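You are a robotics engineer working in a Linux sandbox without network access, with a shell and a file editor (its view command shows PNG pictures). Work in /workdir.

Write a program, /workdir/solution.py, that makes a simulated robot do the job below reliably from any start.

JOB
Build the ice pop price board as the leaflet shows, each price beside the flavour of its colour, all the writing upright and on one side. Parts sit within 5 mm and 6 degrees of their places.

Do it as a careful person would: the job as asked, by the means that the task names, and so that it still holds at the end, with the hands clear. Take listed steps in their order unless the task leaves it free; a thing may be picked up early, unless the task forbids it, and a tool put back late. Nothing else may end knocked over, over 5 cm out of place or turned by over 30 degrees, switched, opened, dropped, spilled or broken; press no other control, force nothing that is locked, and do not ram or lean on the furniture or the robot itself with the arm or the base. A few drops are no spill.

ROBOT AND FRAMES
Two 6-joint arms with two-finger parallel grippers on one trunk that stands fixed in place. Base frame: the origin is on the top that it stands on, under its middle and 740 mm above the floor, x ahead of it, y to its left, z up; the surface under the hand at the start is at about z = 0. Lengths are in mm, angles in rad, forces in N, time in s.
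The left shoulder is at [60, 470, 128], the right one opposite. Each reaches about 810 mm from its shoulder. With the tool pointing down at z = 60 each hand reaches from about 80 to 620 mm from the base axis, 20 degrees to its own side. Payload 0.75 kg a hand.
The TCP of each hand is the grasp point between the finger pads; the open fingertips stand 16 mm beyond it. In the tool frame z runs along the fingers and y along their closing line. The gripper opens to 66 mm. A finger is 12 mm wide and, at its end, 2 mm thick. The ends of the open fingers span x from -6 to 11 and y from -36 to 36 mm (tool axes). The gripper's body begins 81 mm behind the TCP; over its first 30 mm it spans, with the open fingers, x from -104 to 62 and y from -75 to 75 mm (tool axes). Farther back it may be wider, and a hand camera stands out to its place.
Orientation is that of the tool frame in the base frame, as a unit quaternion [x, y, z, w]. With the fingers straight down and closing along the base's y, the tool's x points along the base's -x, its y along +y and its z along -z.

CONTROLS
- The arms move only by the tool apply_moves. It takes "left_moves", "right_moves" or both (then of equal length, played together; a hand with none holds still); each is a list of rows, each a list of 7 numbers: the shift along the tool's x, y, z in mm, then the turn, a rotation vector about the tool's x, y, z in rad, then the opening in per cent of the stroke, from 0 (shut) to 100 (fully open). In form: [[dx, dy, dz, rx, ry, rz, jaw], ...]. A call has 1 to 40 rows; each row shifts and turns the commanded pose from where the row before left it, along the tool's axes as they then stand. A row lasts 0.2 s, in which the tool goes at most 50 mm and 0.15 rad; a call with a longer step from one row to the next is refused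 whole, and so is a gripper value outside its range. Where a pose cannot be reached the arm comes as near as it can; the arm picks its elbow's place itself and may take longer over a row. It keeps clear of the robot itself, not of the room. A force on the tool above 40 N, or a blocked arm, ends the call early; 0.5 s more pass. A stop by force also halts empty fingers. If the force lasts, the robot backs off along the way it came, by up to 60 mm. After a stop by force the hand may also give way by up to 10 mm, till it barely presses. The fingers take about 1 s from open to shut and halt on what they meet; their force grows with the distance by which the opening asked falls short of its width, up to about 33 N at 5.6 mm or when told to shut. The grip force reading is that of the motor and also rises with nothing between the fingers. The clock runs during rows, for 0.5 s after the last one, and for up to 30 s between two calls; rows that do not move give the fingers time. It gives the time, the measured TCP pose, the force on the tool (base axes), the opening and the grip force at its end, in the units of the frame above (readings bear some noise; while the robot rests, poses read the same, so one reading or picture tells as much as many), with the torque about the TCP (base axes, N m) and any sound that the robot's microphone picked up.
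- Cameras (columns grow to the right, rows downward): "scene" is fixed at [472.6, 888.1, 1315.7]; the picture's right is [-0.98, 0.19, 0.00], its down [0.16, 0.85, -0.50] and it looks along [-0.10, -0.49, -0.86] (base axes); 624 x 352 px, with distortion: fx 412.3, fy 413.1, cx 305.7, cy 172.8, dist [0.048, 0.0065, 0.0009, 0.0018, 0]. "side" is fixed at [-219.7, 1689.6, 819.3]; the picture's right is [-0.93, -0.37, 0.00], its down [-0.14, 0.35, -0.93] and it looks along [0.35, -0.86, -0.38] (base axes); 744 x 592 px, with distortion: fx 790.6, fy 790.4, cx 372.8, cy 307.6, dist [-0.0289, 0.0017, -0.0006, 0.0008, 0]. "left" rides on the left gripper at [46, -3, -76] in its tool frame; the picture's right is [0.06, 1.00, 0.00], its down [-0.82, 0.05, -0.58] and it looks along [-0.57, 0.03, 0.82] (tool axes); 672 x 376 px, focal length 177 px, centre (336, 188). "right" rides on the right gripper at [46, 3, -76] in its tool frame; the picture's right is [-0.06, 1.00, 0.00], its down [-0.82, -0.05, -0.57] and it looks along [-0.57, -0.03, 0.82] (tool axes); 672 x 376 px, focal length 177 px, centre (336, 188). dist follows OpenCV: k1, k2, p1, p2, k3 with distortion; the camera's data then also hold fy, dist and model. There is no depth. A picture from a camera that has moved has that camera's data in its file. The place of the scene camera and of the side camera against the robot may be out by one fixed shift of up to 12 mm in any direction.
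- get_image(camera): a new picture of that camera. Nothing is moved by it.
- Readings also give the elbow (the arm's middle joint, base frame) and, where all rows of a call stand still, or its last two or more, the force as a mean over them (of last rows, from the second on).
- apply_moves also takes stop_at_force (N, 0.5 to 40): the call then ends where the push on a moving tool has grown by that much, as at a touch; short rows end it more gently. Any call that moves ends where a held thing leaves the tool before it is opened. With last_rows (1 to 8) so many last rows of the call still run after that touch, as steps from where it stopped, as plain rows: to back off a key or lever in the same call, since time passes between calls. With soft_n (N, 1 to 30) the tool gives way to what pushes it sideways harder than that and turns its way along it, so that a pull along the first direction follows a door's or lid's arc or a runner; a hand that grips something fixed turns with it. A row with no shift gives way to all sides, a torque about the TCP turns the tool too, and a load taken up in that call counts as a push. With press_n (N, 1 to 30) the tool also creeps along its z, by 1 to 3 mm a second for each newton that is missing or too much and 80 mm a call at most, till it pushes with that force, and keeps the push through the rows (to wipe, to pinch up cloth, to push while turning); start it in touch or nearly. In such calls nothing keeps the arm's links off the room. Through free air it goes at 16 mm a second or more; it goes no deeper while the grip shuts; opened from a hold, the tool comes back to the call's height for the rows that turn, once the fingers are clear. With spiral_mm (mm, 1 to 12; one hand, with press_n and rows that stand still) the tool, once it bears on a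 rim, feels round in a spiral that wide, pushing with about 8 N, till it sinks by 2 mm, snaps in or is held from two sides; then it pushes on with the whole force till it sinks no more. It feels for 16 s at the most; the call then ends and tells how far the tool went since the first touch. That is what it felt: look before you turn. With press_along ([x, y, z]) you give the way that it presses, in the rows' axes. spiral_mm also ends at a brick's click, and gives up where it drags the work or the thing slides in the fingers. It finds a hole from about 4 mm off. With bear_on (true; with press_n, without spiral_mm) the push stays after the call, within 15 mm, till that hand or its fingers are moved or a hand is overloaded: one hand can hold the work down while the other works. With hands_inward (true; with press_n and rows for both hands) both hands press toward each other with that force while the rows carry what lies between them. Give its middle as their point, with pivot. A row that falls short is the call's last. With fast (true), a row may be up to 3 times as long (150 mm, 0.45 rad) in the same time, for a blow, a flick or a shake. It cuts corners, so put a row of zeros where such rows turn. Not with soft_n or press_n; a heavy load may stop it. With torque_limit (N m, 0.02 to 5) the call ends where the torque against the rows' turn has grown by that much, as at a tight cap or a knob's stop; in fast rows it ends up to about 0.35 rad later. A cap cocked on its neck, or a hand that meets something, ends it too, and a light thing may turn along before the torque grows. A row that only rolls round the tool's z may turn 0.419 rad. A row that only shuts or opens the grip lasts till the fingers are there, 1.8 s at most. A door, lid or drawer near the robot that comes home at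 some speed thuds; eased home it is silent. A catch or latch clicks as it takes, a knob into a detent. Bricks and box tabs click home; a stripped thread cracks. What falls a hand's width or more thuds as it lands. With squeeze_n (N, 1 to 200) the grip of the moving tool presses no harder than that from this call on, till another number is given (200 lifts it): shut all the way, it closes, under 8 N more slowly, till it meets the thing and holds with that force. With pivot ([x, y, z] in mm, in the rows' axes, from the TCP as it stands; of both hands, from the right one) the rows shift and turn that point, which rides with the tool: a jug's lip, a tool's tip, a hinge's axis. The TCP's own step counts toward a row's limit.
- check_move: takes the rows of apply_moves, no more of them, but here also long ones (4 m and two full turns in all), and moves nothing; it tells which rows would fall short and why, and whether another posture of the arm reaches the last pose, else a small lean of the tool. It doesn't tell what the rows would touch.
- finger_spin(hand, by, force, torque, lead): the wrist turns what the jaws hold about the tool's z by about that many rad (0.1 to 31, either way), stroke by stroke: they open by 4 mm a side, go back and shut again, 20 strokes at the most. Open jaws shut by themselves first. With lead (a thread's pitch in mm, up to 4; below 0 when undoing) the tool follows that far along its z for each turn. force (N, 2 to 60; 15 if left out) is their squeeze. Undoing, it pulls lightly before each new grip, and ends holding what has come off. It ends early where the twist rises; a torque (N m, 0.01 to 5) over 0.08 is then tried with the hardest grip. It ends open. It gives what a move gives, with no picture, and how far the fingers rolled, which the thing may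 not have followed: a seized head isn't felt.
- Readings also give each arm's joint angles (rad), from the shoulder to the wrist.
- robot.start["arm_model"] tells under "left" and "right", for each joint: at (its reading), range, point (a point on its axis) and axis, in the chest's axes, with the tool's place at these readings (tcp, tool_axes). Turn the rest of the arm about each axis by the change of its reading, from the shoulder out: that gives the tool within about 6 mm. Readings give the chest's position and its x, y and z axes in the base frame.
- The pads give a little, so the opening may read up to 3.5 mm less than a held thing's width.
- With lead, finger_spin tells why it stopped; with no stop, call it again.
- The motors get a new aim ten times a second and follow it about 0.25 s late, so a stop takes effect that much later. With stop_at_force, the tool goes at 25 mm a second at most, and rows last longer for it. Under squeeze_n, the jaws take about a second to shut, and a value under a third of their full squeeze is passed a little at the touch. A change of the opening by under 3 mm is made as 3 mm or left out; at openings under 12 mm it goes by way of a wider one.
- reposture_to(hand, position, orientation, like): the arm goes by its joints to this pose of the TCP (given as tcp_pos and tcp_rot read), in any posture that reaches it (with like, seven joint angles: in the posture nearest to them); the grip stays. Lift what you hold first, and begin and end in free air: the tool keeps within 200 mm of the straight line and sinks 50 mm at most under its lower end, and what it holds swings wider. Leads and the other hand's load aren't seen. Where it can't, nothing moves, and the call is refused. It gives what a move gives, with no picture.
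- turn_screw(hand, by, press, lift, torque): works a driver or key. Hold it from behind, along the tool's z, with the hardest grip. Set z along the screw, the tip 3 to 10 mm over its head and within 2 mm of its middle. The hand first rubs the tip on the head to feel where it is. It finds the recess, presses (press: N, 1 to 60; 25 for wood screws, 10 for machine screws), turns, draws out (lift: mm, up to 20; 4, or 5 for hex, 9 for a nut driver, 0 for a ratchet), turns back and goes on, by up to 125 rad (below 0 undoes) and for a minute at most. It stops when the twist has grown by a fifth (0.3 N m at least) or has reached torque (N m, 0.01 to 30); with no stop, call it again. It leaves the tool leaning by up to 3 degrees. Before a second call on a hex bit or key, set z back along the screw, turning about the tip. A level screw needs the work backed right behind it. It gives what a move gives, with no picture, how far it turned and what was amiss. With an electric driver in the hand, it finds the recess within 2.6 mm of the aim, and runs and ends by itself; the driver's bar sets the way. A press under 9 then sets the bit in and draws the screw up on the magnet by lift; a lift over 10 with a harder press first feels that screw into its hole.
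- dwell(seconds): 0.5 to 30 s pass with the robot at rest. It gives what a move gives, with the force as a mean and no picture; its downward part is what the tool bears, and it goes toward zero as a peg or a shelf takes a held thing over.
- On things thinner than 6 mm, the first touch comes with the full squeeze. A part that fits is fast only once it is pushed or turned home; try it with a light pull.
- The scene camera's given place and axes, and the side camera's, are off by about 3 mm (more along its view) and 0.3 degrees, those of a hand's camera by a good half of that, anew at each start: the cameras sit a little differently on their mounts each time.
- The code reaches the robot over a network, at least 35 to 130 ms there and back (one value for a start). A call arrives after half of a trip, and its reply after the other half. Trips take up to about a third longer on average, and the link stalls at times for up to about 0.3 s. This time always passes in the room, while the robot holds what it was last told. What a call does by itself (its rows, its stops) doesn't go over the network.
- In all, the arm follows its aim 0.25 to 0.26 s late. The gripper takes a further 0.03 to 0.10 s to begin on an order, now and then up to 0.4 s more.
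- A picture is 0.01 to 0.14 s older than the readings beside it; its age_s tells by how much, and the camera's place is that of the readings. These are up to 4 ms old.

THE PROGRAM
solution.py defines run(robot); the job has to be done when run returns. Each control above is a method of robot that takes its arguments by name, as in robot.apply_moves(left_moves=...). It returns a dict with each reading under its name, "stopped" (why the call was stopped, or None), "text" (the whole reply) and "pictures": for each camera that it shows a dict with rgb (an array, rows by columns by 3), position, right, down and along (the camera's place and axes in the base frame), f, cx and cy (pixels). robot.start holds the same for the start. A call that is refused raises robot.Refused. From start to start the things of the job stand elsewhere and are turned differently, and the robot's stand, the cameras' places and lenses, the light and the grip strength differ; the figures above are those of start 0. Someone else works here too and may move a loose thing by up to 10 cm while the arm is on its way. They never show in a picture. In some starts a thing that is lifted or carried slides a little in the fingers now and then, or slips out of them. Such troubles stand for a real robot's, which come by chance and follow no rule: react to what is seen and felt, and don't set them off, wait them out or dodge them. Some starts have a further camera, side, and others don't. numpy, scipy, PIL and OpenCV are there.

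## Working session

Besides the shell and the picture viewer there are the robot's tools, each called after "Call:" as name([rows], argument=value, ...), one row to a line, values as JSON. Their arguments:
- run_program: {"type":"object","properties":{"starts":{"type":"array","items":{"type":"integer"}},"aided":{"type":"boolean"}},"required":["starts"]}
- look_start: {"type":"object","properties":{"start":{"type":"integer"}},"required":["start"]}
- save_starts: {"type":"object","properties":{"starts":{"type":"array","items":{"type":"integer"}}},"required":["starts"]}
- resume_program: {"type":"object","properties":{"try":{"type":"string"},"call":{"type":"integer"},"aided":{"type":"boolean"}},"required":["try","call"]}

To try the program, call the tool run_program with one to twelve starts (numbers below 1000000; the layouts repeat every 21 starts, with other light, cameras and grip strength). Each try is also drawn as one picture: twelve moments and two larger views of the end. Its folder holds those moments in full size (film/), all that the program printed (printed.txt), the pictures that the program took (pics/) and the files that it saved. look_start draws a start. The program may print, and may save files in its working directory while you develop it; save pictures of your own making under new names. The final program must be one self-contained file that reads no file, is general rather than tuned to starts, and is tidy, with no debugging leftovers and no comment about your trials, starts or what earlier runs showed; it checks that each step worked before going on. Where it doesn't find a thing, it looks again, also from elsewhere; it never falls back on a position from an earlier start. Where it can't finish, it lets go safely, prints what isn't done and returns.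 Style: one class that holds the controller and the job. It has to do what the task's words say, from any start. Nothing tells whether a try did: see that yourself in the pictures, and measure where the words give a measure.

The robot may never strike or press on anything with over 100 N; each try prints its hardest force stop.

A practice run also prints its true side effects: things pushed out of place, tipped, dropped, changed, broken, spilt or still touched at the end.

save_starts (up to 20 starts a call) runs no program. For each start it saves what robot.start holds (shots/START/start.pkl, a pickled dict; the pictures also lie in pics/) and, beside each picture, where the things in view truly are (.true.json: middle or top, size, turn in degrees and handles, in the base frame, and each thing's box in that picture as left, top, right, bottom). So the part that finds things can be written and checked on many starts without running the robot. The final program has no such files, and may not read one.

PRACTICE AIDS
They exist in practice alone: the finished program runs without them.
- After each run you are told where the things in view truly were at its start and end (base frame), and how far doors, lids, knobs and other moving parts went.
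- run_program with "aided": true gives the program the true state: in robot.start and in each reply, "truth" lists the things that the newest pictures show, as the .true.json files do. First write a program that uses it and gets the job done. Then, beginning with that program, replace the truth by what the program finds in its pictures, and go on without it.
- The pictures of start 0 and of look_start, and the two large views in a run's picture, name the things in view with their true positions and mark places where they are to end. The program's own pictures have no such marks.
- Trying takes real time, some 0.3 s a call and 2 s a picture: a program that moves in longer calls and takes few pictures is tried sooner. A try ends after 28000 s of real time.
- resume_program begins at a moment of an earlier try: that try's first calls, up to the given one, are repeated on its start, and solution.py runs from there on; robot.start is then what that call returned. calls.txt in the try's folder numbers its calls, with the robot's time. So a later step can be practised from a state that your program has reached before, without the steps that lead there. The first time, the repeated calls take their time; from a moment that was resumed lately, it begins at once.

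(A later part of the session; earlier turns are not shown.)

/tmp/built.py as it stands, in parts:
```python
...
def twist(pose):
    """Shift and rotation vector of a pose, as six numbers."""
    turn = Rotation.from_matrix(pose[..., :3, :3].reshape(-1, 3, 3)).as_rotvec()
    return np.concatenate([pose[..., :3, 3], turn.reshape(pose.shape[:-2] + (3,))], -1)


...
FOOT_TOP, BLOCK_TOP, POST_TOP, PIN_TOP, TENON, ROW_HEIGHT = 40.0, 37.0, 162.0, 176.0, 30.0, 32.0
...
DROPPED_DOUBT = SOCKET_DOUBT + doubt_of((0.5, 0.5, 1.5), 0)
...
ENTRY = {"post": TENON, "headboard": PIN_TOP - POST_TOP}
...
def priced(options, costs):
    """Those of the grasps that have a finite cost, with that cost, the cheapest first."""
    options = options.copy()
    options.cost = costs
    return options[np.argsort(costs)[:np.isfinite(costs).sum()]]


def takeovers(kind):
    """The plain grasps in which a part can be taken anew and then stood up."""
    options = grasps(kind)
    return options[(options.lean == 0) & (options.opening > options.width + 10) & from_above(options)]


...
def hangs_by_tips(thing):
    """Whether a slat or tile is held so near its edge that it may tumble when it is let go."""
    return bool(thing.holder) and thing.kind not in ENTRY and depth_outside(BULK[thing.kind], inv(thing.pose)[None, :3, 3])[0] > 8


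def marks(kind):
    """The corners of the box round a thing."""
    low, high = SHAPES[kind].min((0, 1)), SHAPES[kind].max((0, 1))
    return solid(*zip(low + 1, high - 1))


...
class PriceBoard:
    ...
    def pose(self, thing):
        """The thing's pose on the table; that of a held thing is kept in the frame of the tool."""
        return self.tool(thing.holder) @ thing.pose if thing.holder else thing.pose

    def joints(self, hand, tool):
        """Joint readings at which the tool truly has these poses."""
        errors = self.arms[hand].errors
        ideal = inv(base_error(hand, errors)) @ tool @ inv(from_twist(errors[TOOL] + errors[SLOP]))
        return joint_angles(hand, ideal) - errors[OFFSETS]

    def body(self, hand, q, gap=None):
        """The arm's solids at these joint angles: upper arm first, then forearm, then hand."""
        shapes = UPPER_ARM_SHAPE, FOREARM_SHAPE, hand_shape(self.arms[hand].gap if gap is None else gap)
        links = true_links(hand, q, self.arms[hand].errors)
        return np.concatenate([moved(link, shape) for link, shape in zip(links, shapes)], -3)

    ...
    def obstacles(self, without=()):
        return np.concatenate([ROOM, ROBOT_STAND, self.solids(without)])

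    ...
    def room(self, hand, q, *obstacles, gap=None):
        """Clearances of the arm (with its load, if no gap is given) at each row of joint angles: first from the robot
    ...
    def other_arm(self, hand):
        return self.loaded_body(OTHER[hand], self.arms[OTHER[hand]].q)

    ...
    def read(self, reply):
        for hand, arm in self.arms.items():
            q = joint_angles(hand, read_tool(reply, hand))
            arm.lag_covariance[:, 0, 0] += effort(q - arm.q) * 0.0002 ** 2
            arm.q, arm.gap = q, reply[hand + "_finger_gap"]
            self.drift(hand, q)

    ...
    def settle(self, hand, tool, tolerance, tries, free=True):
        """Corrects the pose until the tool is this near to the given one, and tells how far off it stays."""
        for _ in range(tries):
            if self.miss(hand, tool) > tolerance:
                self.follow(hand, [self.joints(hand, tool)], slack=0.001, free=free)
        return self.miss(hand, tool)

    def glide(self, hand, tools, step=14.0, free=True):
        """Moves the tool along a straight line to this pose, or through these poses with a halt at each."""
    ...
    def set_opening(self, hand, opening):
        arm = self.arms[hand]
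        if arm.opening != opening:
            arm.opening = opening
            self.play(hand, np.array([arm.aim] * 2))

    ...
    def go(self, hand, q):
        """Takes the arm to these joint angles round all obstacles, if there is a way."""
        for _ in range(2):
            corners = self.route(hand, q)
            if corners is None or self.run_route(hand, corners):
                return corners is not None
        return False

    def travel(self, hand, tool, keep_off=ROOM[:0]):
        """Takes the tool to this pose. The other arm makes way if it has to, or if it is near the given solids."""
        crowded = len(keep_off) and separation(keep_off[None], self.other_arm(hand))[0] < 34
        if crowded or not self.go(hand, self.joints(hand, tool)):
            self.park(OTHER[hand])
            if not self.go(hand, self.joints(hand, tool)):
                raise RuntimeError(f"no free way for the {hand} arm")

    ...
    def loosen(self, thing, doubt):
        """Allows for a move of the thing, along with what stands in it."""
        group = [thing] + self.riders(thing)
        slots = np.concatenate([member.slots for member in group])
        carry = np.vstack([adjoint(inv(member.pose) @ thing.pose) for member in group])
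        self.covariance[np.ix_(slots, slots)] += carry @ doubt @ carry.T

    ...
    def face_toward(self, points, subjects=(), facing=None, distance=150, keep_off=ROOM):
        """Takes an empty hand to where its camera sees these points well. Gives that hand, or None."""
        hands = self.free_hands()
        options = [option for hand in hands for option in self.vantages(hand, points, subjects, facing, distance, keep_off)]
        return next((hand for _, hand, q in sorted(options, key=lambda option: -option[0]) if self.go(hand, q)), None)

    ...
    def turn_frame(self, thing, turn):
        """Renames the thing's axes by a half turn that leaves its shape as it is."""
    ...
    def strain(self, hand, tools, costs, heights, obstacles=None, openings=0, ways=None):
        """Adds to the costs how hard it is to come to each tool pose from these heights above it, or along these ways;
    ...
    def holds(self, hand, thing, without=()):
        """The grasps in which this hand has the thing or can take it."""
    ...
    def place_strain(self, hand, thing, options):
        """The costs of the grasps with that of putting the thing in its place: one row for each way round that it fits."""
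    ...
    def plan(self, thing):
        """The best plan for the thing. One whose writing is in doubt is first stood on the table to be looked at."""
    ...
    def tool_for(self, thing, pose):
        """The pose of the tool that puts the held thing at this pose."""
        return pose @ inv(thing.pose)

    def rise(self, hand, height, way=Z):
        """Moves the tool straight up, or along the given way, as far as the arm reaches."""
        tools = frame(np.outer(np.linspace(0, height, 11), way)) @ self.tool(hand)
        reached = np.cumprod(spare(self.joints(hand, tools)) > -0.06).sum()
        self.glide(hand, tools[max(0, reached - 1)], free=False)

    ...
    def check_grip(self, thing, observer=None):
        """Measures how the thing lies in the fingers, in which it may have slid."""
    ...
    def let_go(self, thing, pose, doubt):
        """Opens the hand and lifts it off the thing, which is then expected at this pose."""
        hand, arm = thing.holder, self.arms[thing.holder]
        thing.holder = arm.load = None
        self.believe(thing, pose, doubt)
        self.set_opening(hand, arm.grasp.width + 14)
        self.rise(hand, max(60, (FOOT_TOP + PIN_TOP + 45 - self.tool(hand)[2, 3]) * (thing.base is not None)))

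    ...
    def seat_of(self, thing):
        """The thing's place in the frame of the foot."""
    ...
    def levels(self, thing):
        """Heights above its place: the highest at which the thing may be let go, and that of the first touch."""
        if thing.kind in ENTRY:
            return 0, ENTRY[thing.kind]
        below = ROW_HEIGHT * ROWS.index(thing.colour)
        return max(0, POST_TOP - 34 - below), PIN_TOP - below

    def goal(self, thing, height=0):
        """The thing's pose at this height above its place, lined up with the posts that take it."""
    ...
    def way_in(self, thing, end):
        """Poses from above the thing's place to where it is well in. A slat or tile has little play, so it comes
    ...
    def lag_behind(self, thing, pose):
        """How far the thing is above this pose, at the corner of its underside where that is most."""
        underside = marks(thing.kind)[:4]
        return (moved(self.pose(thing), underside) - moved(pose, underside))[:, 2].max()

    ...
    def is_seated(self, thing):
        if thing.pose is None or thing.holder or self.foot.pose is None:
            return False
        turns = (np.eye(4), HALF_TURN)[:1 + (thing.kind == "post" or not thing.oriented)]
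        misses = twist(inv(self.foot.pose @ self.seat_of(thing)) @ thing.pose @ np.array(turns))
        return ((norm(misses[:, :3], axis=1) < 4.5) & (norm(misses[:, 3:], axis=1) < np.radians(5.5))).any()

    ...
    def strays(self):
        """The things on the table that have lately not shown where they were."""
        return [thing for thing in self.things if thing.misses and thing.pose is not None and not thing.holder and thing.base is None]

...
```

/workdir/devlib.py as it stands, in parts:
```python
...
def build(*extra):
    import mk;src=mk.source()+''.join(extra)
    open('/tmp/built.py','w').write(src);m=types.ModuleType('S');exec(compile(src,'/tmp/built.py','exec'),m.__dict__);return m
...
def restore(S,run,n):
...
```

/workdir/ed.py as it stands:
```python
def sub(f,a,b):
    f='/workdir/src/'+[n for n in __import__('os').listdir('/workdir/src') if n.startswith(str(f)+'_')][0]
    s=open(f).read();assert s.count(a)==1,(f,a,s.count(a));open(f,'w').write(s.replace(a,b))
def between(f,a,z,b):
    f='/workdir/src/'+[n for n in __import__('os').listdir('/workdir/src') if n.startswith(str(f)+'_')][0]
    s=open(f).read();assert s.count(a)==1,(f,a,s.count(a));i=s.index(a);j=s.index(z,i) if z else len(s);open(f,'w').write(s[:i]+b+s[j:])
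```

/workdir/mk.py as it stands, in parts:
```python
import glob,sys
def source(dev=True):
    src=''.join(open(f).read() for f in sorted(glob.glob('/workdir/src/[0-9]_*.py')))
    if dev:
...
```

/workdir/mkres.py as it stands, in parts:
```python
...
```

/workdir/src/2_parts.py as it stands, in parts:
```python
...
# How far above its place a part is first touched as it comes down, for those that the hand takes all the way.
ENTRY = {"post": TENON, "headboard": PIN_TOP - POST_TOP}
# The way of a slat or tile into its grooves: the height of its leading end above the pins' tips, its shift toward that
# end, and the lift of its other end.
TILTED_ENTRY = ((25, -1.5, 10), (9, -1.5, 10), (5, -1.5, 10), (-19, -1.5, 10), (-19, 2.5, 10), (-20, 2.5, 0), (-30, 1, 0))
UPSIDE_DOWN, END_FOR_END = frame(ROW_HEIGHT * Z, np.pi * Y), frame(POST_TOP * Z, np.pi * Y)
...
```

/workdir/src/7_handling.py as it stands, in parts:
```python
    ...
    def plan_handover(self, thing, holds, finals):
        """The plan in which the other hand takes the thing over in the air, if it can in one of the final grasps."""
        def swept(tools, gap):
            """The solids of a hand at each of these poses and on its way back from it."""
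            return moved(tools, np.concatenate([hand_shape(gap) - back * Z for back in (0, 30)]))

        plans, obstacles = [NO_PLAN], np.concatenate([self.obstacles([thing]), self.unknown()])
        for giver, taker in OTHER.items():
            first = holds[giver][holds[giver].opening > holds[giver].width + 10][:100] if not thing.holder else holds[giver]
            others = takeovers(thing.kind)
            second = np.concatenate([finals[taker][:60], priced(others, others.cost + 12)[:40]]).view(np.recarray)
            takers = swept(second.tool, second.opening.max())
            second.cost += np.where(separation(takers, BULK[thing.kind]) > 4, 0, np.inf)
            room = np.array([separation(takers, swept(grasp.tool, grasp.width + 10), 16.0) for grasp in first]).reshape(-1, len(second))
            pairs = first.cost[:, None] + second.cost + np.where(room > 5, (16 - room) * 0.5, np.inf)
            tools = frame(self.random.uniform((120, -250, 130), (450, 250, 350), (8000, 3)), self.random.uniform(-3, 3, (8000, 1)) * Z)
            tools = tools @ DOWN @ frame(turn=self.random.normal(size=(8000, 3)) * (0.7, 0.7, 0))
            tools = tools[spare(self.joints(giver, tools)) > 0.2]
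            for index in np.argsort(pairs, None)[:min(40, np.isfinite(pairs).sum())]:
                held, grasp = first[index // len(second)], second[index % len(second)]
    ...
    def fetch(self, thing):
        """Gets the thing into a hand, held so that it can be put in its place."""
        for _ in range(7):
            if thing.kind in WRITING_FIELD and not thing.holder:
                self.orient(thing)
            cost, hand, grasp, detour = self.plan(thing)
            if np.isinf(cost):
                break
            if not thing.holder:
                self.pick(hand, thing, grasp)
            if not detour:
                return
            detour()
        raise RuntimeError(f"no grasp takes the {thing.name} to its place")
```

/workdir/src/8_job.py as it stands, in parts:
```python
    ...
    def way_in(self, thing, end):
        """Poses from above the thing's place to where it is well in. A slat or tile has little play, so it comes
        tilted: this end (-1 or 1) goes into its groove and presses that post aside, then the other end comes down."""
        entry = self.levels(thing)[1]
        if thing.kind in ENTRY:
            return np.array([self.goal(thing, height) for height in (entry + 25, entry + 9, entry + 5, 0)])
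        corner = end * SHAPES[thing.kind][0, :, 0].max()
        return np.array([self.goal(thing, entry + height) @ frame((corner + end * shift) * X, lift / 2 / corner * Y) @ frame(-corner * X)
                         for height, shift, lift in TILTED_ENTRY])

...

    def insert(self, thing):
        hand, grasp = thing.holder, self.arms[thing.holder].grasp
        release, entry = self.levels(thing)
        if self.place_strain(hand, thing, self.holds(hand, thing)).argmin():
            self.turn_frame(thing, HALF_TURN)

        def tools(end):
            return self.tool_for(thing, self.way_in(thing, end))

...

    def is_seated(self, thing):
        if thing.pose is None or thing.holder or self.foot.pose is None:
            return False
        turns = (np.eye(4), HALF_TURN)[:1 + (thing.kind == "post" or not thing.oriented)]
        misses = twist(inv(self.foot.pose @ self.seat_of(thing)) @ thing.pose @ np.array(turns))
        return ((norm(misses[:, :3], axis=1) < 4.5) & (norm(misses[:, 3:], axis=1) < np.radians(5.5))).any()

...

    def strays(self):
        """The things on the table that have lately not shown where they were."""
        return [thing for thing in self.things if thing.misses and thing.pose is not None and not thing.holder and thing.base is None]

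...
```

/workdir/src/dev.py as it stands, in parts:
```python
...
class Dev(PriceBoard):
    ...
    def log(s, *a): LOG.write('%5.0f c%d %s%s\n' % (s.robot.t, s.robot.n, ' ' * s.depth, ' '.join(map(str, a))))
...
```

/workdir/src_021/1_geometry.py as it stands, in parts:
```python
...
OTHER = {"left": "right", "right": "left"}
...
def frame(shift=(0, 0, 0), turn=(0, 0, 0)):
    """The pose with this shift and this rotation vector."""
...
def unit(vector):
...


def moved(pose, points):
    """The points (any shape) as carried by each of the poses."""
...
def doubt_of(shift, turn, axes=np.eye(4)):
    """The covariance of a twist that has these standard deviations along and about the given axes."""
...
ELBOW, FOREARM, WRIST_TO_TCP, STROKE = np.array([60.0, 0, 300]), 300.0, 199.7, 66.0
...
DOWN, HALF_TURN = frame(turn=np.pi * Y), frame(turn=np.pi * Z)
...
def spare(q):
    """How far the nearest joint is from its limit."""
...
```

```bash
cd /workdir && cp -r src src_025 && cat > /tmp/e.py <<'EOF'
from ed import *
sub(8,"for height in (entry + 25, entry + 9, entry + 5, 0)])","for height in entry + np.array(STRAIGHT_ENTRY)])")
sub(2,"""ENTRY = {"post": TENON, "headboard": PIN_TOP - POST_TOP}
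""","""ENTRY = {"post": TENON, "headboard": PIN_TOP - POST_TOP}
# Their way in, as heights above that touch. It ends high enough for a part that misses to bear on the rim lightly.
STRAIGHT_ENTRY = (25, 9, 5, -13)
""")
between(8,"    def insert(self, thing):","    def is_seated(self, thing):",'''    def enter(self, thing, ends, observer):
        """Lowers the held thing until it is well in, trying with each of these ends first in turn. A post that lands on
        the rim of its socket is aimed to the other side next time."""
        hand, width, offset = thing.holder, self.arms[thing.holder].grasp.width, np.zeros(3)

        def tools(end):
            return frame(offset) @ self.tool_for(thing, self.way_in(thing, end))

        for end in np.resize(ends, 6 if thing.kind == "post" else 4):
            deepest = self.tool_for(thing, self.goal(thing)) if thing.kind in ENTRY else tools(end)[-1]
            if self.room(hand, self.joints(hand, deepest[None]), self.obstacles(), gap=width)[1, 0] < -1.5:
                raise RuntimeError(f"the {thing.name} lies askew in the fingers")
            self.glide(hand, tools(end)[1])
            self.check_grip(thing, observer)
            self.settle(hand, tools(end)[2], 1.0, 5)
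            self.glide(hand, tools(end)[3:], step=5 if thing.kind == "post" else 7, free=False)
            self.check_grip(thing, observer)
            if self.lag_behind(thing, self.way_in(thing, end)[-1]) < 7:
                return
            if thing.kind == "post":
                miss = (moved(self.pose(thing), -TENON * Z) - self.goal(thing)[:3, 3]) * (1, 1, 0)
                offset = np.clip(offset - unit(miss) * np.clip(0.6 * norm(miss), 1.8, 3), -3.5, 3.5)
            self.rise(hand, 24 if thing.kind == "post" else 36)
        raise RuntimeError(f"the {thing.name} doesn't go in")

    def insert(self, thing):
        hand, grasp = thing.holder, self.arms[thing.holder].grasp
        release, entry = self.levels(thing)
        if self.place_strain(hand, thing, self.holds(hand, thing)).argmin():
            self.turn_frame(thing, HALF_TURN)

        def lowest(obstacles):
            """The deepest pose of the tool from which it can let the thing go."""
            poses = self.tool_for(thing, np.array([self.goal(thing, height) for height in np.linspace(release, 0, int(release / 4) + 1)]))
            q = self.joints(hand, poses)
            clear = (self.room(hand, q, obstacles, gap=grasp.width + 14).min(0) > 5) & (spare(q) > 0)
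            return poses[max(0, np.cumprod(clear).sum() - 1)]

        self.attempt = hand, self.tool_for(thing, self.goal(thing))
        tools = {end: self.tool_for(thing, self.way_in(thing, end)) for end in (-1, 1)}
        costs = {end: self.strain(hand, tools[end][:4], 0, [0], self.obstacles(), grasp.width).max() for end in tools}
        ends = sorted(costs, key=lambda end: costs[end] + end * np.sign(self.seat_of(thing)[0, 3]) * -0.5)
        ends = ends[:1 + int(np.isfinite(costs[ends[1]]))]
        swept = np.array([lowest(self.obstacles())] + [tools[end][2] for end in ends])
        swept = np.concatenate(self.body(hand, self.joints(hand, swept)))
        self.travel(hand, tools[ends[0]][0], keep_off=swept)
        underside = marks(thing.kind)[:4]
        points = np.vstack([moved(self.goal(thing, height), underside) for height in (entry - 10, entry + 20)])
        self.set_opening(OTHER[hand], STROKE)
        observer = self.face_toward(points, [thing, self.foot] + [post for post in self.posts if post.base is self.foot],
                                    np.outer((-1, 1), self.foot.pose[:3, 1]), max(140, 0.75 * np.ptp(underside)), swept)
        self.loosen(self.foot, doubt_of((0.5, 0.5, 0), (0, 0, 0.003)))
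        self.check_grip(thing, observer)
        if self.foot.misses > 1:
            raise RuntimeError("the foot doesn't show where it was")
        if hangs_by_tips(thing) and not self.failures:
            raise RuntimeError(f"the {thing.name} has slid to the fingertips")
        self.enter(thing, ends, observer)
        if thing.kind in ENTRY:
            self.glide(hand, self.tool_for(thing, self.goal(thing, -6)), step=7, free=False)
        else:
            self.glide(hand, lowest(np.concatenate([self.obstacles(), self.other_arm(hand)])), free=False)
        thing.base, thing.seat = self.foot, self.seat_of(thing)
        self.let_go(thing, self.goal(thing), DROPPED_DOUBT)

''')
sub(7,"""            others = takeovers(thing.kind)
            second = np.concatenate([finals[taker][:60], priced(others, others.cost + 12)[:40]]).view(np.recarray)
""","""            others, count = takeovers(thing.kind), 5000 // max(len(first), 1)
            second = np.concatenate([finals[taker][:count], priced(others, others.cost + 12)[:count]]).view(np.recarray)
""")
sub(7,"""            if np.isinf(cost):
                break
            if not thing.holder:
""","""            if np.isinf(cost):
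                if not thing.holder:
                    break
                detour = partial(self.put_aside, thing)
            if not thing.holder:
""")
sub('dev' and 8,"def strays(self):","def strays(self):")
EOF
python /tmp/e.py && python mk.py && cat devlib.py && grep -n "def unit" -A3 src/1_geometry.py
```

```text
2075 lines
import types,glob,pickle,numpy as np,cv2
from tools import *
np.set_printoptions(precision=2,suppress=True,linewidth=200)
def build(*extra):
    import mk;src=mk.source()+''.join(extra)
    open('/tmp/built.py','w').write(src);m=types.ModuleType('S');exec(compile(src,'/tmp/built.py','exec'),m.__dict__);return m
COL=dict(coconut='white',strawberry='pink',mango='yellow',chocolate='brown',lime='green')
def true_things(S,start):
    out=[]
    for t in truth(start%21):
        n=t['name'];k=next((k for k in('foot','block','post','headboard','slat','tile','leaflet') if k in n),None)
        if not k: continue
        c=dict(foot='foot',block='block',post='post',headboard='blue',leaflet='white').get(k) or COL.get(n.split()[0],n.split()[0])
        out.append((k,c,S.frame([*t['centre'][:2],t['foot_top_z'][0]+(30 if k=='post' else 0)],np.radians(t['yaw'])*S.Z)))
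    return out
def overlay(rgb,fits,k=2):
    im=cv2.resize(rgb,None,fx=k,fy=k,interpolation=cv2.INTER_CUBIC)
    for f in fits:
        for u,m,o in zip(f.edges.pixels,f.matched,f.edges.outline):
            cv2.circle(im,tuple(np.rint(((u+.5)*k-.5)*16).astype(int)),14,((0,255,255) if f.good else (255,160,0)) if m else (255,0,0) if o else (128,0,255),-1,cv2.LINE_AA,4)
    return im
NS=types.SimpleNamespace
def survey_views(S,f):
    D=pickle.load(open(f,'rb'));rob=NS(start=D['start']);b=S.PriceBoard(rob);views=[]
    for v in D['views']:
        for h in S.HANDS:b.arms[h].q=v['q'][h]
        rob.get_image=lambda camera:dict(pictures={camera:v['pic']});views.append(b.picture(v['hand']));views[-1].rgb=v['pic']['rgb']
    b.clutter=b.clutter[:0]
    return b,views
def errors(S,b,st,sym=True):
    out={};T=true_things(S,st)
    for t in b.things:
        c=[P for k,c,P in T if k==t.kind and (k not in('slat','tile') or c==t.colour)]
        if t.pose is None: out[t.name]=None
        elif c:
            e=min((S.twist(S.inv(P)@t.pose@F) for P in c for F in([np.eye(4),S.HALF_TURN] if t.kind not in('foot','leaflet') and (sym or t.kind in('post','block')) else [np.eye(4)])),key=lambda e:S.norm(e[:3])+100*S.norm(e[3:]));out[t.name]=np.r_[e[:3],np.degrees(e[3:])]
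    return out
def restore(S,run,n):
    from mock import Mock
    d=glob.glob(f'/workdir/runs/{run}')[0];D=pickle.load(open(d+'/s%03d.pkl'%n,'rb'));st=D['state']
    rob=Mock(S,int(d.split('start')[1])%21%20);b=S.PriceBoard(rob);b.clutter=S.CLUTTER;b.covariance=st['cov'].astype(float)+1e-9*np.eye(len(st['cov']))
    T=lambda i:None if i is None else b.things[i]
    for t,x in zip(b.things,st['things']):vars(t).update(x);t.base=T(x['base'])
    for h,a in b.arms.items():vars(a).update(st['arms'][h]);a.load=T(st['arms'][h]['load']);rob.q[h]=a.q.copy();rob.cmd[h]=S.link_poses(h,a.aim)[2];rob.gap[h]=a.gap
    b.posts=[T(i) for i in st['posts']];b.by={t.name:t for t in b.things};b.hand=D['hand']
    rgb=cv2.imdecode(D['png'],1);a=b.arms[b.hand];C=S.link_poses(b.hand,D['q'][b.hand])[2]@a.mount
    pic=dict(rgb=rgb,right=C[:3,0],down=C[:3,1],along=C[:3,2],position=C[:3,3],f=D['focal'],cx=D['centre'][0]+.5,cy=D['centre'][1]+.5)
    rob.get_image=lambda camera:dict(pictures={camera:pic});b.rgb=rgb
    return b
def load_pic(f):
    p={k:np.array(v) for k,v in json.load(open(f[:-3]+'json')).items()};p['rgb']=cv2.imread(f)[...,::-1].copy();p['f']=float(p['f']);return p
def run_views(S,run,n=22):
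    """survey views of a run, from its pics"""
    d=glob.glob(f'/workdir/runs/{run}')[0];start=dict(pictures={});D=pickle.load(open(sorted(glob.glob(d+'/s[0-9]*.pkl'))[0],'rb'))['state']
    from mock import Mock
    rob=Mock(S,int(d.split('start')[1])%21%20);b=S.PriceBoard(rob);views=[]
    for h in S.HANDS:b.arms[h].mount=D['arms'][h]['mount']
    for f in [f for f in sorted(glob.glob(d+'/pics/*.png')) if '/000_' not in f][:n]:
        h=f.split('_')[-1][:-4];p=load_pic(f);rob.get_image=lambda camera:dict(pictures={camera:p})
        b.arms[S.OTHER[h]].q=S.joint_angles(S.OTHER[h],S.stand_pose(S.OTHER[h],*S.HOME));views.append(b.picture(h));views[-1].rgb=p['rgb']
    return b,views
def restore_r(S,run,n):
    from mock import Mock
    d=glob.glob(f'/workdir/runs/{run}')[0];D=pickle.load(open(d+'/r%03d.pkl'%n,'rb'));st=D['state']
    rob=Mock(S,int(d.split('start')[1])%21%20);b=S.PriceBoard(rob);b.clutter=S.CLUTTER;b.covariance=st['cov'].astype(float)+1e-9*np.eye(len(st['cov']))
    T=lambda i:None if i is None else b.things[i]
    for t,x in zip(b.things,st['things']):vars(t).update(x);t.base=T(x['base'])
    for h,a in b.arms.items():vars(a).update(st['arms'][h]);a.load=T(st['arms'][h]['load'])
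    b.posts=[T(i) for i in st['posts']];b.by={t.name:t for t in b.things};views=[]
    for v in D['views']:
        rgb=cv2.imdecode(v['png'],1);tab=S.table_colour(rgb,b.arms[v['hand']].tint)
        views.append(NS(hand=v['hand'],q=v['q'],gap=v['gap'],image=((rgb/255)**2.2).astype(np.float32),colours=S.colour_bits(rgb,tab),focal=v['focal'],centre=v['centre'],rgb=rgb))
    return b,views,b.by[D['thing']],D['area']

def true_board(S,st):
    from mock import Mock
    b=S.PriceBoard(Mock(S,st));b.clutter=S.CLUTTER;T=true_things(S,st)
    for h,a in b.arms.items(): a.q=S.joint_angles(h,S.stand_pose(h,*S.HOME));a.aim=a.q.copy()
    for t in b.things:
        c=[P for k,c,P in T if k==t.kind and (k not in('slat','tile') or c==t.colour)]
        if c and t.kind!='post': t.pose=c[0];t.oriented=True
    if b.block.pose is None:
        ps=[P for k,c,P in T if k=='post'];b.block.pose=ps[0].copy();b.block.pose[:3,3]=np.mean([P[:3,3] for P in ps],0)*(1,1,0)
    if b.leaflet.pose is None:
        for d in glob.glob('runs/0[12]*_start*'):
            fs=sorted(glob.glob(d+'/s[0-9]*.pkl'))
            if fs and int(d.split('start')[1])%21==st: b.leaflet.pose=pickle.load(open(fs[0],'rb'))['state']['things'][2]['pose'];break
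    for p in b.posts:p.pose=b.block.pose@p.seat
    b.by={t.name:t for t in b.things}
    return b
def stage(S,b,name):
    for t in b.posts+b.pieces+[b.headboard]:
        if t.name==name: return t
        t.pose=b.foot.pose@b.seat_of(t);t.base=b.foot
52:def unit(vector):
53-    return vector / (norm(vector, axis=-1, keepdims=True) + 1e-12)
54-
55-
```

```bash
cd /workdir && export OMP_NUM_THREADS=1 OPENBLAS_NUM_THREADS=1 && cat > g1.py <<'EOF'
from devlib import *
import re,time
S=build()
b=restore(S,'025_start66',69);t=b.by['post 2'];t0=time.time()
p=b.plan(t);print(p[0],p[1],p[3] and p[3].func.__name__,time.time()-t0)
if p[3]: print(S.twist(p[3].args[1].tool),p[3].args[1].cost)
res=[]
for d in sorted(glob.glob('runs/02[15]_start*')):
    L=open(d+'/log.txt').read().split('\n');last=None
    for l in L:
        m=re.search(r' pic (\d+) ',l)
        if m: last=int(m.group(1))
        m=re.search(r'DIP (.*) (\S+)$',l)
        if m:
            b=restore(S,d[5:],last-1);t=b.by[m.group(1)];h=t.holder
            if not h: continue
            r=[b.room(h,b.joints(h,(b.tool_for(t,b.goal(t)) if t.kind in S.ENTRY else b.tool_for(t,b.way_in(t,e)[-1]))[None]),b.obstacles(),gap=b.arms[h].grasp.width)[1,0] for e in (-1,)]
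            res.append((r[0],d[5:],t.name,m.group(2)))
res.sort();print(len(res));[print(r) for r in res[:14]]
EOF
python g1.py
```

```text
16.34154154072065 right hand_over 2.165785789489746
[ 8.   0.  65.  -2.9 -0.   1.2] 4.8495748299319725
228
(np.float64(-8.771527455809562), '025_start66', 'post 2', '50.7')
(np.float64(1.1775647900653397), '025_start66', 'post 2', '29.0')
(np.float64(5.541009391656445), '021_start44', 'brown tile', '-1.0')
(np.float64(6.019405339820185), '025_start63', 'pink tile', '4.3')
(np.float64(6.214621843134353), '021_start51', 'post 1', '2.6')
(np.float64(6.521569795040534), '021_start51', 'yellow tile', '1.6')
(np.float64(6.902528036020385), '021_start51', 'post 1', '8.4')
(np.float64(7.62974092902212), '025_start67', 'green tile', '0.9')
(np.float64(7.7758861258634795), '021_start44', 'yellow tile', '2.5')
(np.float64(8.877008249585977), '025_start64', 'green tile', '4.0')
(np.float64(9.194714742795725), '025_start58', 'pink tile', '-0.3')
(np.float64(9.329737530750494), '025_start63', 'white tile', '0.6')
(np.float64(9.732817956223869), '025_start65', 'pink tile', '4.2')
(np.float64(9.765205425766169), '021_start55', 'pink tile', '1.5')
```

```bash
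cd /workdir && python mkres.py 025_start66 52 "b.install(by['post 2']); b.install(by['post 3'])" && sed -n 128,132p runs/025_start66/calls.txt | cut -c1-150
```

```text
2088 lines
128 242.0 s apply_moves
129 246.3 s apply_moves
130 246.4 s get_image
131 246.6 s get_image
132 247.9 s apply_moves
```

Call:
resume_program(try="025_start66", call=129)

```text
start 66: the program ran to its end; ended at 312 s after 48 calls; force stops 0; side effects: none; picture: runs/026_start66/film.png
truly, at the start (base frame, mm): price board foot middle [337.0, -34.0, 20.0], turned 82.0 degrees; grooved post middle [489.0, -36.0, 110.0], turned -91.0 degrees; grooved post middle [488.0, -106.0, 110.0], turned -91.0 degrees; grooved post middle [486.0, -176.0, 110.0], turned -91.0 degrees; coconut slat middle [327.0, 267.0, 16.0], turned -69.0 degrees; white price tile middle [101.0, -248.0, 16.0], turned 5.0 degrees; strawberry slat middle [483.0, 141.0, 16.0], turned -95.0 degrees; pink price tile middle [190.0, -52.0, 16.0], turned 61.0 degrees; mango slat middle [161.0, 62.0, 16.0], turned 39.0 degrees; yellow price tile middle [67.0, -82.0, 16.0], turned -30.0 degrees; chocolate slat middle [410.0, 277.0, 16.0], turned -95.0 degrees; brown price tile middle [236.0, -338.0, 16.0], turned -116.0 degrees; lime slat middle [145.0, 261.0, 16.0], turned -135.0 degrees; green price tile middle [423.0, -276.0, 16.0], turned 63.0 degrees; headboard middle [632.0, -315.0, 39.0], turned 156.0 degrees; post block middle [488.0, -106.0, 19.0], turned -91.0 degrees
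truly, at the end (base frame, mm): price board foot middle [337.0, -34.0, 20.0], turned 82.0 degrees; grooved post middle [355.0, 95.0, 113.0], turned -98.0 degrees; grooved post middle [343.0, 10.0, 113.0], turned -98.0 degrees; grooved post middle [319.0, -164.0, 113.0], turned -98.0 degrees; coconut slat middle [327.0, 267.0, 16.0], turned -69.0 degrees; white price tile middle [101.0, -248.0, 16.0], turned 5.0 degrees; strawberry slat middle [483.0, 141.0, 16.0], turned -95.0 degrees; pink price tile middle [190.0, -52.0, 16.0], turned 61.0 degrees; mango slat middle [161.0, 62.0, 16.0], turned 39.0 degrees; yellow price tile middle [67.0, -82.0, 16.0], turned -30.0 degrees; chocolate slat middle [410.0, 277.0, 16.0], turned -95.0 degrees; brown price tile middle [236.0, -338.0, 16.0], turned -116.0 degrees; lime slat middle [145.0, 261.0, 16.0], turned -135.0 degrees; green price tile middle [423.0, -276.0, 16.0], turned 63.0 degrees; headboard middle [632.0, -315.0, 39.0], turned 156.0 degrees; post block middle [488.0, -106.0, 19.0], turned -91.0 degrees
```

```bash
cd /workdir && cut -c1-170 runs/026_start66/log.txt | grep -v " pic "; python mkres.py 025_start66 69 "b.arms['right'].q = b.arms['right'].q; b.read(b.robot.dwell(seconds=0.5)); b.synchronise('right'); b.rise('right', 36); b.install(by['post 2'])"; sed -n 166,171p runs/025_start66/calls.txt
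```

```text
    0 c0 INSTALL post 2
    0 c0  SEAT post 2 -64.2 404.6 81.3 | 118.2 -103.7 31.7
    0 c0  plan 0.0 right None cpu 0
    0 c0  INSERT post 2
  252 c2     mv r 2 z 235 miss 1.2 1.2 -0.4 | 0.3 F 0 0 1
  258 c5   grip -0.3 -0.0 -0.0 | 0.2 -0.4 0.3 gap 23.0 to goal 2.3 1.1 0.0 | -0.1 -0.6 0.4 h 57.8
  260 c6     mv r 2 z 219 miss 0.5 0.6 2.0 | 0.3 F 1 0 2
  260 c8   grip -0.3 0.0 0.4 | 0.4 -0.5 0.2 gap 23.0 to goal 0.8 0.1 0.0 | -0.3 -0.2 0.1 h 41.4
  261 c9     mv r 1 z 213 miss 0.3 0.6 0.6 | 0.4 F -0 1 2
  263 c10     mv r 4 z 194 miss 0.8 -0.3 -0.6 | 0.2 F 2 1 2
  263 c12   grip 0.2 0.0 -1.1 | 0.4 -0.2 0.2 gap 23.0 to goal -0.1 0.2 -0.0 | 0.1 0.5 0.1 h 14.7
  263 c12   DIP post 2 -2.2
  265 c13     mv r 3 z 179 miss 1.8 -0.8 5.6 | 0.7 F 2 1 8
  265 c13   LET_GO post 2  
  269 c15      mv r 6 z 262 miss -0.2 -0.3 1.2 | 0.4 F -3 -4 -2
  273 c17  SEAT post 2 -1.0 0.1 1.3 | -0.2 0.0 -0.2
  273 c17 INSTALL post 3
  273 c17  SEAT post 3 -113.3 -151.3 -2.4 | 0.0 0.0 6.4
  273 c17  plan 4.0 right None cpu 0
  273 c17  PICK right post 3 -8.0 0.0 138.0 | 166.3 -0.0 68.9 lean 0 open 40
  277 c19     mv r 7 z 236 miss -0.2 -2.2 -0.0 | 0.2 F -5 -4 -2
  278 c21     mv r 2 z 202 miss 0.8 0.2 -7.3 | 0.6 F 5 4 1
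  279 c22     mv r 1 z 208 miss 0.3 1.1 -2.0 | 0.5 F -2 1 -2
  280 c23     mv r 1 z 208 miss 1.1 0.4 -1.1 | 0.3 F 6 4 1
  281 c24     mv r 3 z 178 miss -0.6 0.5 2.7 | 0.4 F 2 0 2
  282 c25     mv r 1 z 181 miss -0.5 0.9 5.0 | 0.6 F -5 -3 -1
  286 c27     mv r 8 z 284 miss -1.8 -0.1 3.8 | 0.5 F -6 -4 -4
  286 c27  INSERT post 3
  293 c29     mv r 6 z 236 miss 0.0 2.0 -1.8 | 0.5 F 4 6 1
  298 c32   grip 3.1 -0.0 -4.0 | 0.1 -0.1 0.2 gap 23.0 to goal -0.1 2.5 -0.0 | -0.1 0.2 0.6 h 53.8
  300 c33     mv r 2 z 219 miss 0.3 -0.9 -2.7 | 0.3 F 2 4 2
  300 c35   grip 2.0 -0.0 -2.9 | 0.1 -0.2 -0.0 gap 23.0 to goal 0.3 -0.4 0.0 | 0.1 0.0 -0.4 h 37.8
  301 c36     mv r 1 z 218 miss 0.2 -0.5 1.3 | 0.3 F 2 4 -0
  302 c37     mv r 1 z 218 miss 0.2 -0.5 1.2 | 0.3 F 2 4 -0
  303 c38     mv r 1 z 216 miss -0.0 0.1 -0.1 | 0.3 F 4 5 0
  304 c39     mv r 4 z 200 miss -0.7 -0.0 1.9 | 0.3 F 1 2 2
  304 c41   grip 3.1 -0.0 -3.7 | 0.0 -0.5 -0.1 gap 23.0 to goal 0.2 0.3 -0.0 | -0.0 -0.5 -0.1 h 17.7
  304 c41   DIP post 3 0.8
  306 c42     mv r 4 z 184 miss -1.3 1.0 7.6 | 0.9 F -0 0 2
  306 c42   LET_GO post 3  
  310 c44      mv r 6 z 267 miss -1.8 0.3 6.7 | 0.8 F -3 -6 -3
  312 c45    mv l 6 z 105 miss 0.3 -0.4 -0.4 | 0.6 F -1 5 0
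  312 c46  SEAT post 3 -0.2 0.1 1.3 | -0.3 -0.0 -0.1
2088 lines
166 275.6 s apply_moves
167 276.6 s apply_moves
168 278.5 s apply_moves
169 278.6 s get_image
170 278.8 s get_image
171 280.4 s apply_moves
```

Call:
resume_program(try="025_start66", call=169)

```text
start 66: the program ran to its end; ended at 330 s after 39 calls; force stops 0; side effects: none; picture: runs/027_start66/film.png
truly, at the start (base frame, mm): price board foot middle [337.0, -34.0, 20.0], turned 82.0 degrees; grooved post middle [489.0, -36.0, 110.0], turned -91.0 degrees; grooved post middle [488.0, -106.0, 110.0], turned -91.0 degrees; grooved post middle [486.0, -176.0, 110.0], turned -91.0 degrees; coconut slat middle [327.0, 267.0, 16.0], turned -69.0 degrees; white price tile middle [101.0, -248.0, 16.0], turned 5.0 degrees; strawberry slat middle [483.0, 141.0, 16.0], turned -95.0 degrees; pink price tile middle [190.0, -52.0, 16.0], turned 61.0 degrees; mango slat middle [161.0, 62.0, 16.0], turned 39.0 degrees; yellow price tile middle [67.0, -82.0, 16.0], turned -30.0 degrees; chocolate slat middle [410.0, 277.0, 16.0], turned -95.0 degrees; brown price tile middle [236.0, -338.0, 16.0], turned -116.0 degrees; lime slat middle [145.0, 261.0, 16.0], turned -135.0 degrees; green price tile middle [423.0, -276.0, 16.0], turned 63.0 degrees; headboard middle [632.0, -315.0, 39.0], turned 156.0 degrees; post block middle [488.0, -106.0, 19.0], turned -91.0 degrees
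truly, at the end (base frame, mm): price board foot middle [337.0, -34.0, 20.0], turned 82.0 degrees; grooved post middle [489.0, -36.0, 110.0], turned -91.0 degrees; grooved post middle [343.0, 10.0, 113.0], turned -98.0 degrees; grooved post middle [320.0, -164.0, 113.0], turned -98.0 degrees; coconut slat middle [327.0, 267.0, 16.0], turned -69.0 degrees; white price tile middle [101.0, -248.0, 16.0], turned 5.0 degrees; strawberry slat middle [483.0, 141.0, 16.0], turned -95.0 degrees; pink price tile middle [190.0, -52.0, 16.0], turned 61.0 degrees; mango slat middle [161.0, 62.0, 16.0], turned 39.0 degrees; yellow price tile middle [67.0, -82.0, 16.0], turned -30.0 degrees; chocolate slat middle [410.0, 277.0, 16.0], turned -95.0 degrees; brown price tile middle [236.0, -338.0, 16.0], turned -116.0 degrees; lime slat middle [145.0, 261.0, 16.0], turned -135.0 degrees; green price tile middle [423.0, -276.0, 16.0], turned 63.0 degrees; headboard middle [632.0, -315.0, 39.0], turned 156.0 degrees; post block middle [488.0, -106.0, 19.0], turned -91.0 degrees
```

```bash
cd /workdir && cut -c1-170 runs/027_start66/log.txt | grep -v " pic " | grep -v " mv "; grep -n "DIP post 1" -B14 runs/021_start57/log.txt | grep -E "pic|DIP|INSERT" | head -8 | cut -c1-100;  grep -n "INSERT" runs/021_start57/log.txt | head -2; grep -n "INSERT" -A3 runs/017_start40/log.txt | head -4 | cut -c1-100; grep -n "INSERT" -A3 runs/021_start55/log.txt | sed -n 6,9p | cut -c1-100
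```

```text
  282 c3 INSTALL post 2
  282 c3  SEAT post 2 -68.6 427.6 54.7 | 108.0 -94.2 46.3
  282 c3  plan 16.3 right f cpu 2
  282 c3  HAND_OVER post 2 8.0 0.0 65.0 | -166.3 -0.0 68.9 lean 0 open 40 
  298 c8   grip -5.2 -0.2 1.9 | -1.2 16.2 -0.8 gap 23.0 to goal -177.3 259.4 -0.0 | 40.9 9.4 3.7 h 66.9
  299 c11   grip -5.1 -0.2 1.4 | -1.3 16.2 -0.7 gap 23.0 to goal -177.3 259.7 -0.0 | 41.0 9.4 3.9 h 66.5
  307 c19   grip 0.6 -0.0 -0.4 | 0.1 0.1 -0.0 gap 23.0 to goal -176.9 258.8 -0.1 | 41.0 9.2 4.3 h 65.5
  307 c19  plan 0.0 left None cpu 0
  307 c19  INSERT post 2
  317 c24   grip 0.7 -0.0 -0.7 | 0.1 0.2 0.0 gap 23.0 to goal 0.3 1.5 -0.0 | 0.7 -0.2 -0.3 h 48.2
  318 c27   grip 0.5 -0.1 -0.4 | 0.0 0.2 0.0 gap 23.0 to goal 0.3 -1.6 0.0 | -0.1 0.3 0.2 h 43.1
  322 c32   grip 0.7 -0.1 -0.3 | -0.0 0.2 0.0 gap 23.0 to goal 0.5 -0.3 0.0 | -0.1 -0.2 -0.2 h 18.8
  322 c32   DIP post 2 1.8
  324 c33   LET_GO post 2  
  330 c37  SEAT post 2 0.2 -1.1 0.9 | -0.0 0.0 -0.4
106-  213 c106   pic 50 left ok 2 bad p1:0.48/34/2 HELD 0.48/34 d 0.2 -1.7 -11.2 | 5.6 0.0 0.1
107-  213 c107   pic 51 right ok 5 bad p1:0.15/56/3 HELD 0.15/56 d -0.1 29.2 -19.0 | 9.7 0.3 -0.4
108-  213 c108   pic 52 left ok 2 bad p1:0.58/34/2 HELD 0.58/34 d 1.0 0.2 -9.6 | 6.9 -0.4 1.0
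109-  213 c109   pic 53 right ok 5 bad p1:0.24/56/2 HELD 0.24/56 d 1.0 28.4 -19.2 | 9.4 -0.1 -0.7
117-  221 c116   pic 54 left ok 3 bad HELD 1.00/31 d 2.8 -9.1 24.2 | -3.7 -1.0 -0.6
118-  221 c117   pic 55 right ok 9 bad HELD 0.83/96 d 1.7 1.8 0.6 | 1.2 -0.6 -0.4
120:  221 c117   DIP post 1 31.7
132-  231 c128   pic 58 left ok 2 bad p1:0.27/27/6 HELD 0.27/27 d -0.3 8.5 -0.4 | 3.3 0.1 -0.1
94:  205 c94  INSERT post 1
173:  270 c161  INSERT post 2
92:  205 c104  INSERT post 3
93-  213 c107   pic 45 right ok 3 bad HELD 0.78/62 d 0.6 -1.5 0.1 | 0.1 -0.6 -0.1
94-  213 c108   pic 46 left ok 5 bad HELD 0.86/64 d 0.1 0.5 -0.3 | -0.1 -0.0 -0.3
95-  213 c108   grip 0.6 -0.0 -1.0 | -0.3 -0.0 -0.5 gap 25.0 to goal -0.4 1.9 0.0 | -0.1 -0.4 -0.2 h
150:  307 c151  INSERT post 3
151-  307 c151   turn post 3 -1 -1 1
152-  309 c152     mv l 6 z 235 miss -0.4 0.3 2.5 | 0.6 F 2 -4 1
153-  316 c155   pic 63 right ok 8 bad HELD 0.85/13 d 0.8 0.7 3.3 | 0.6 -0.2 -0.1
```

```bash
cd /workdir && python mk.py
```

```text
2075 lines
```

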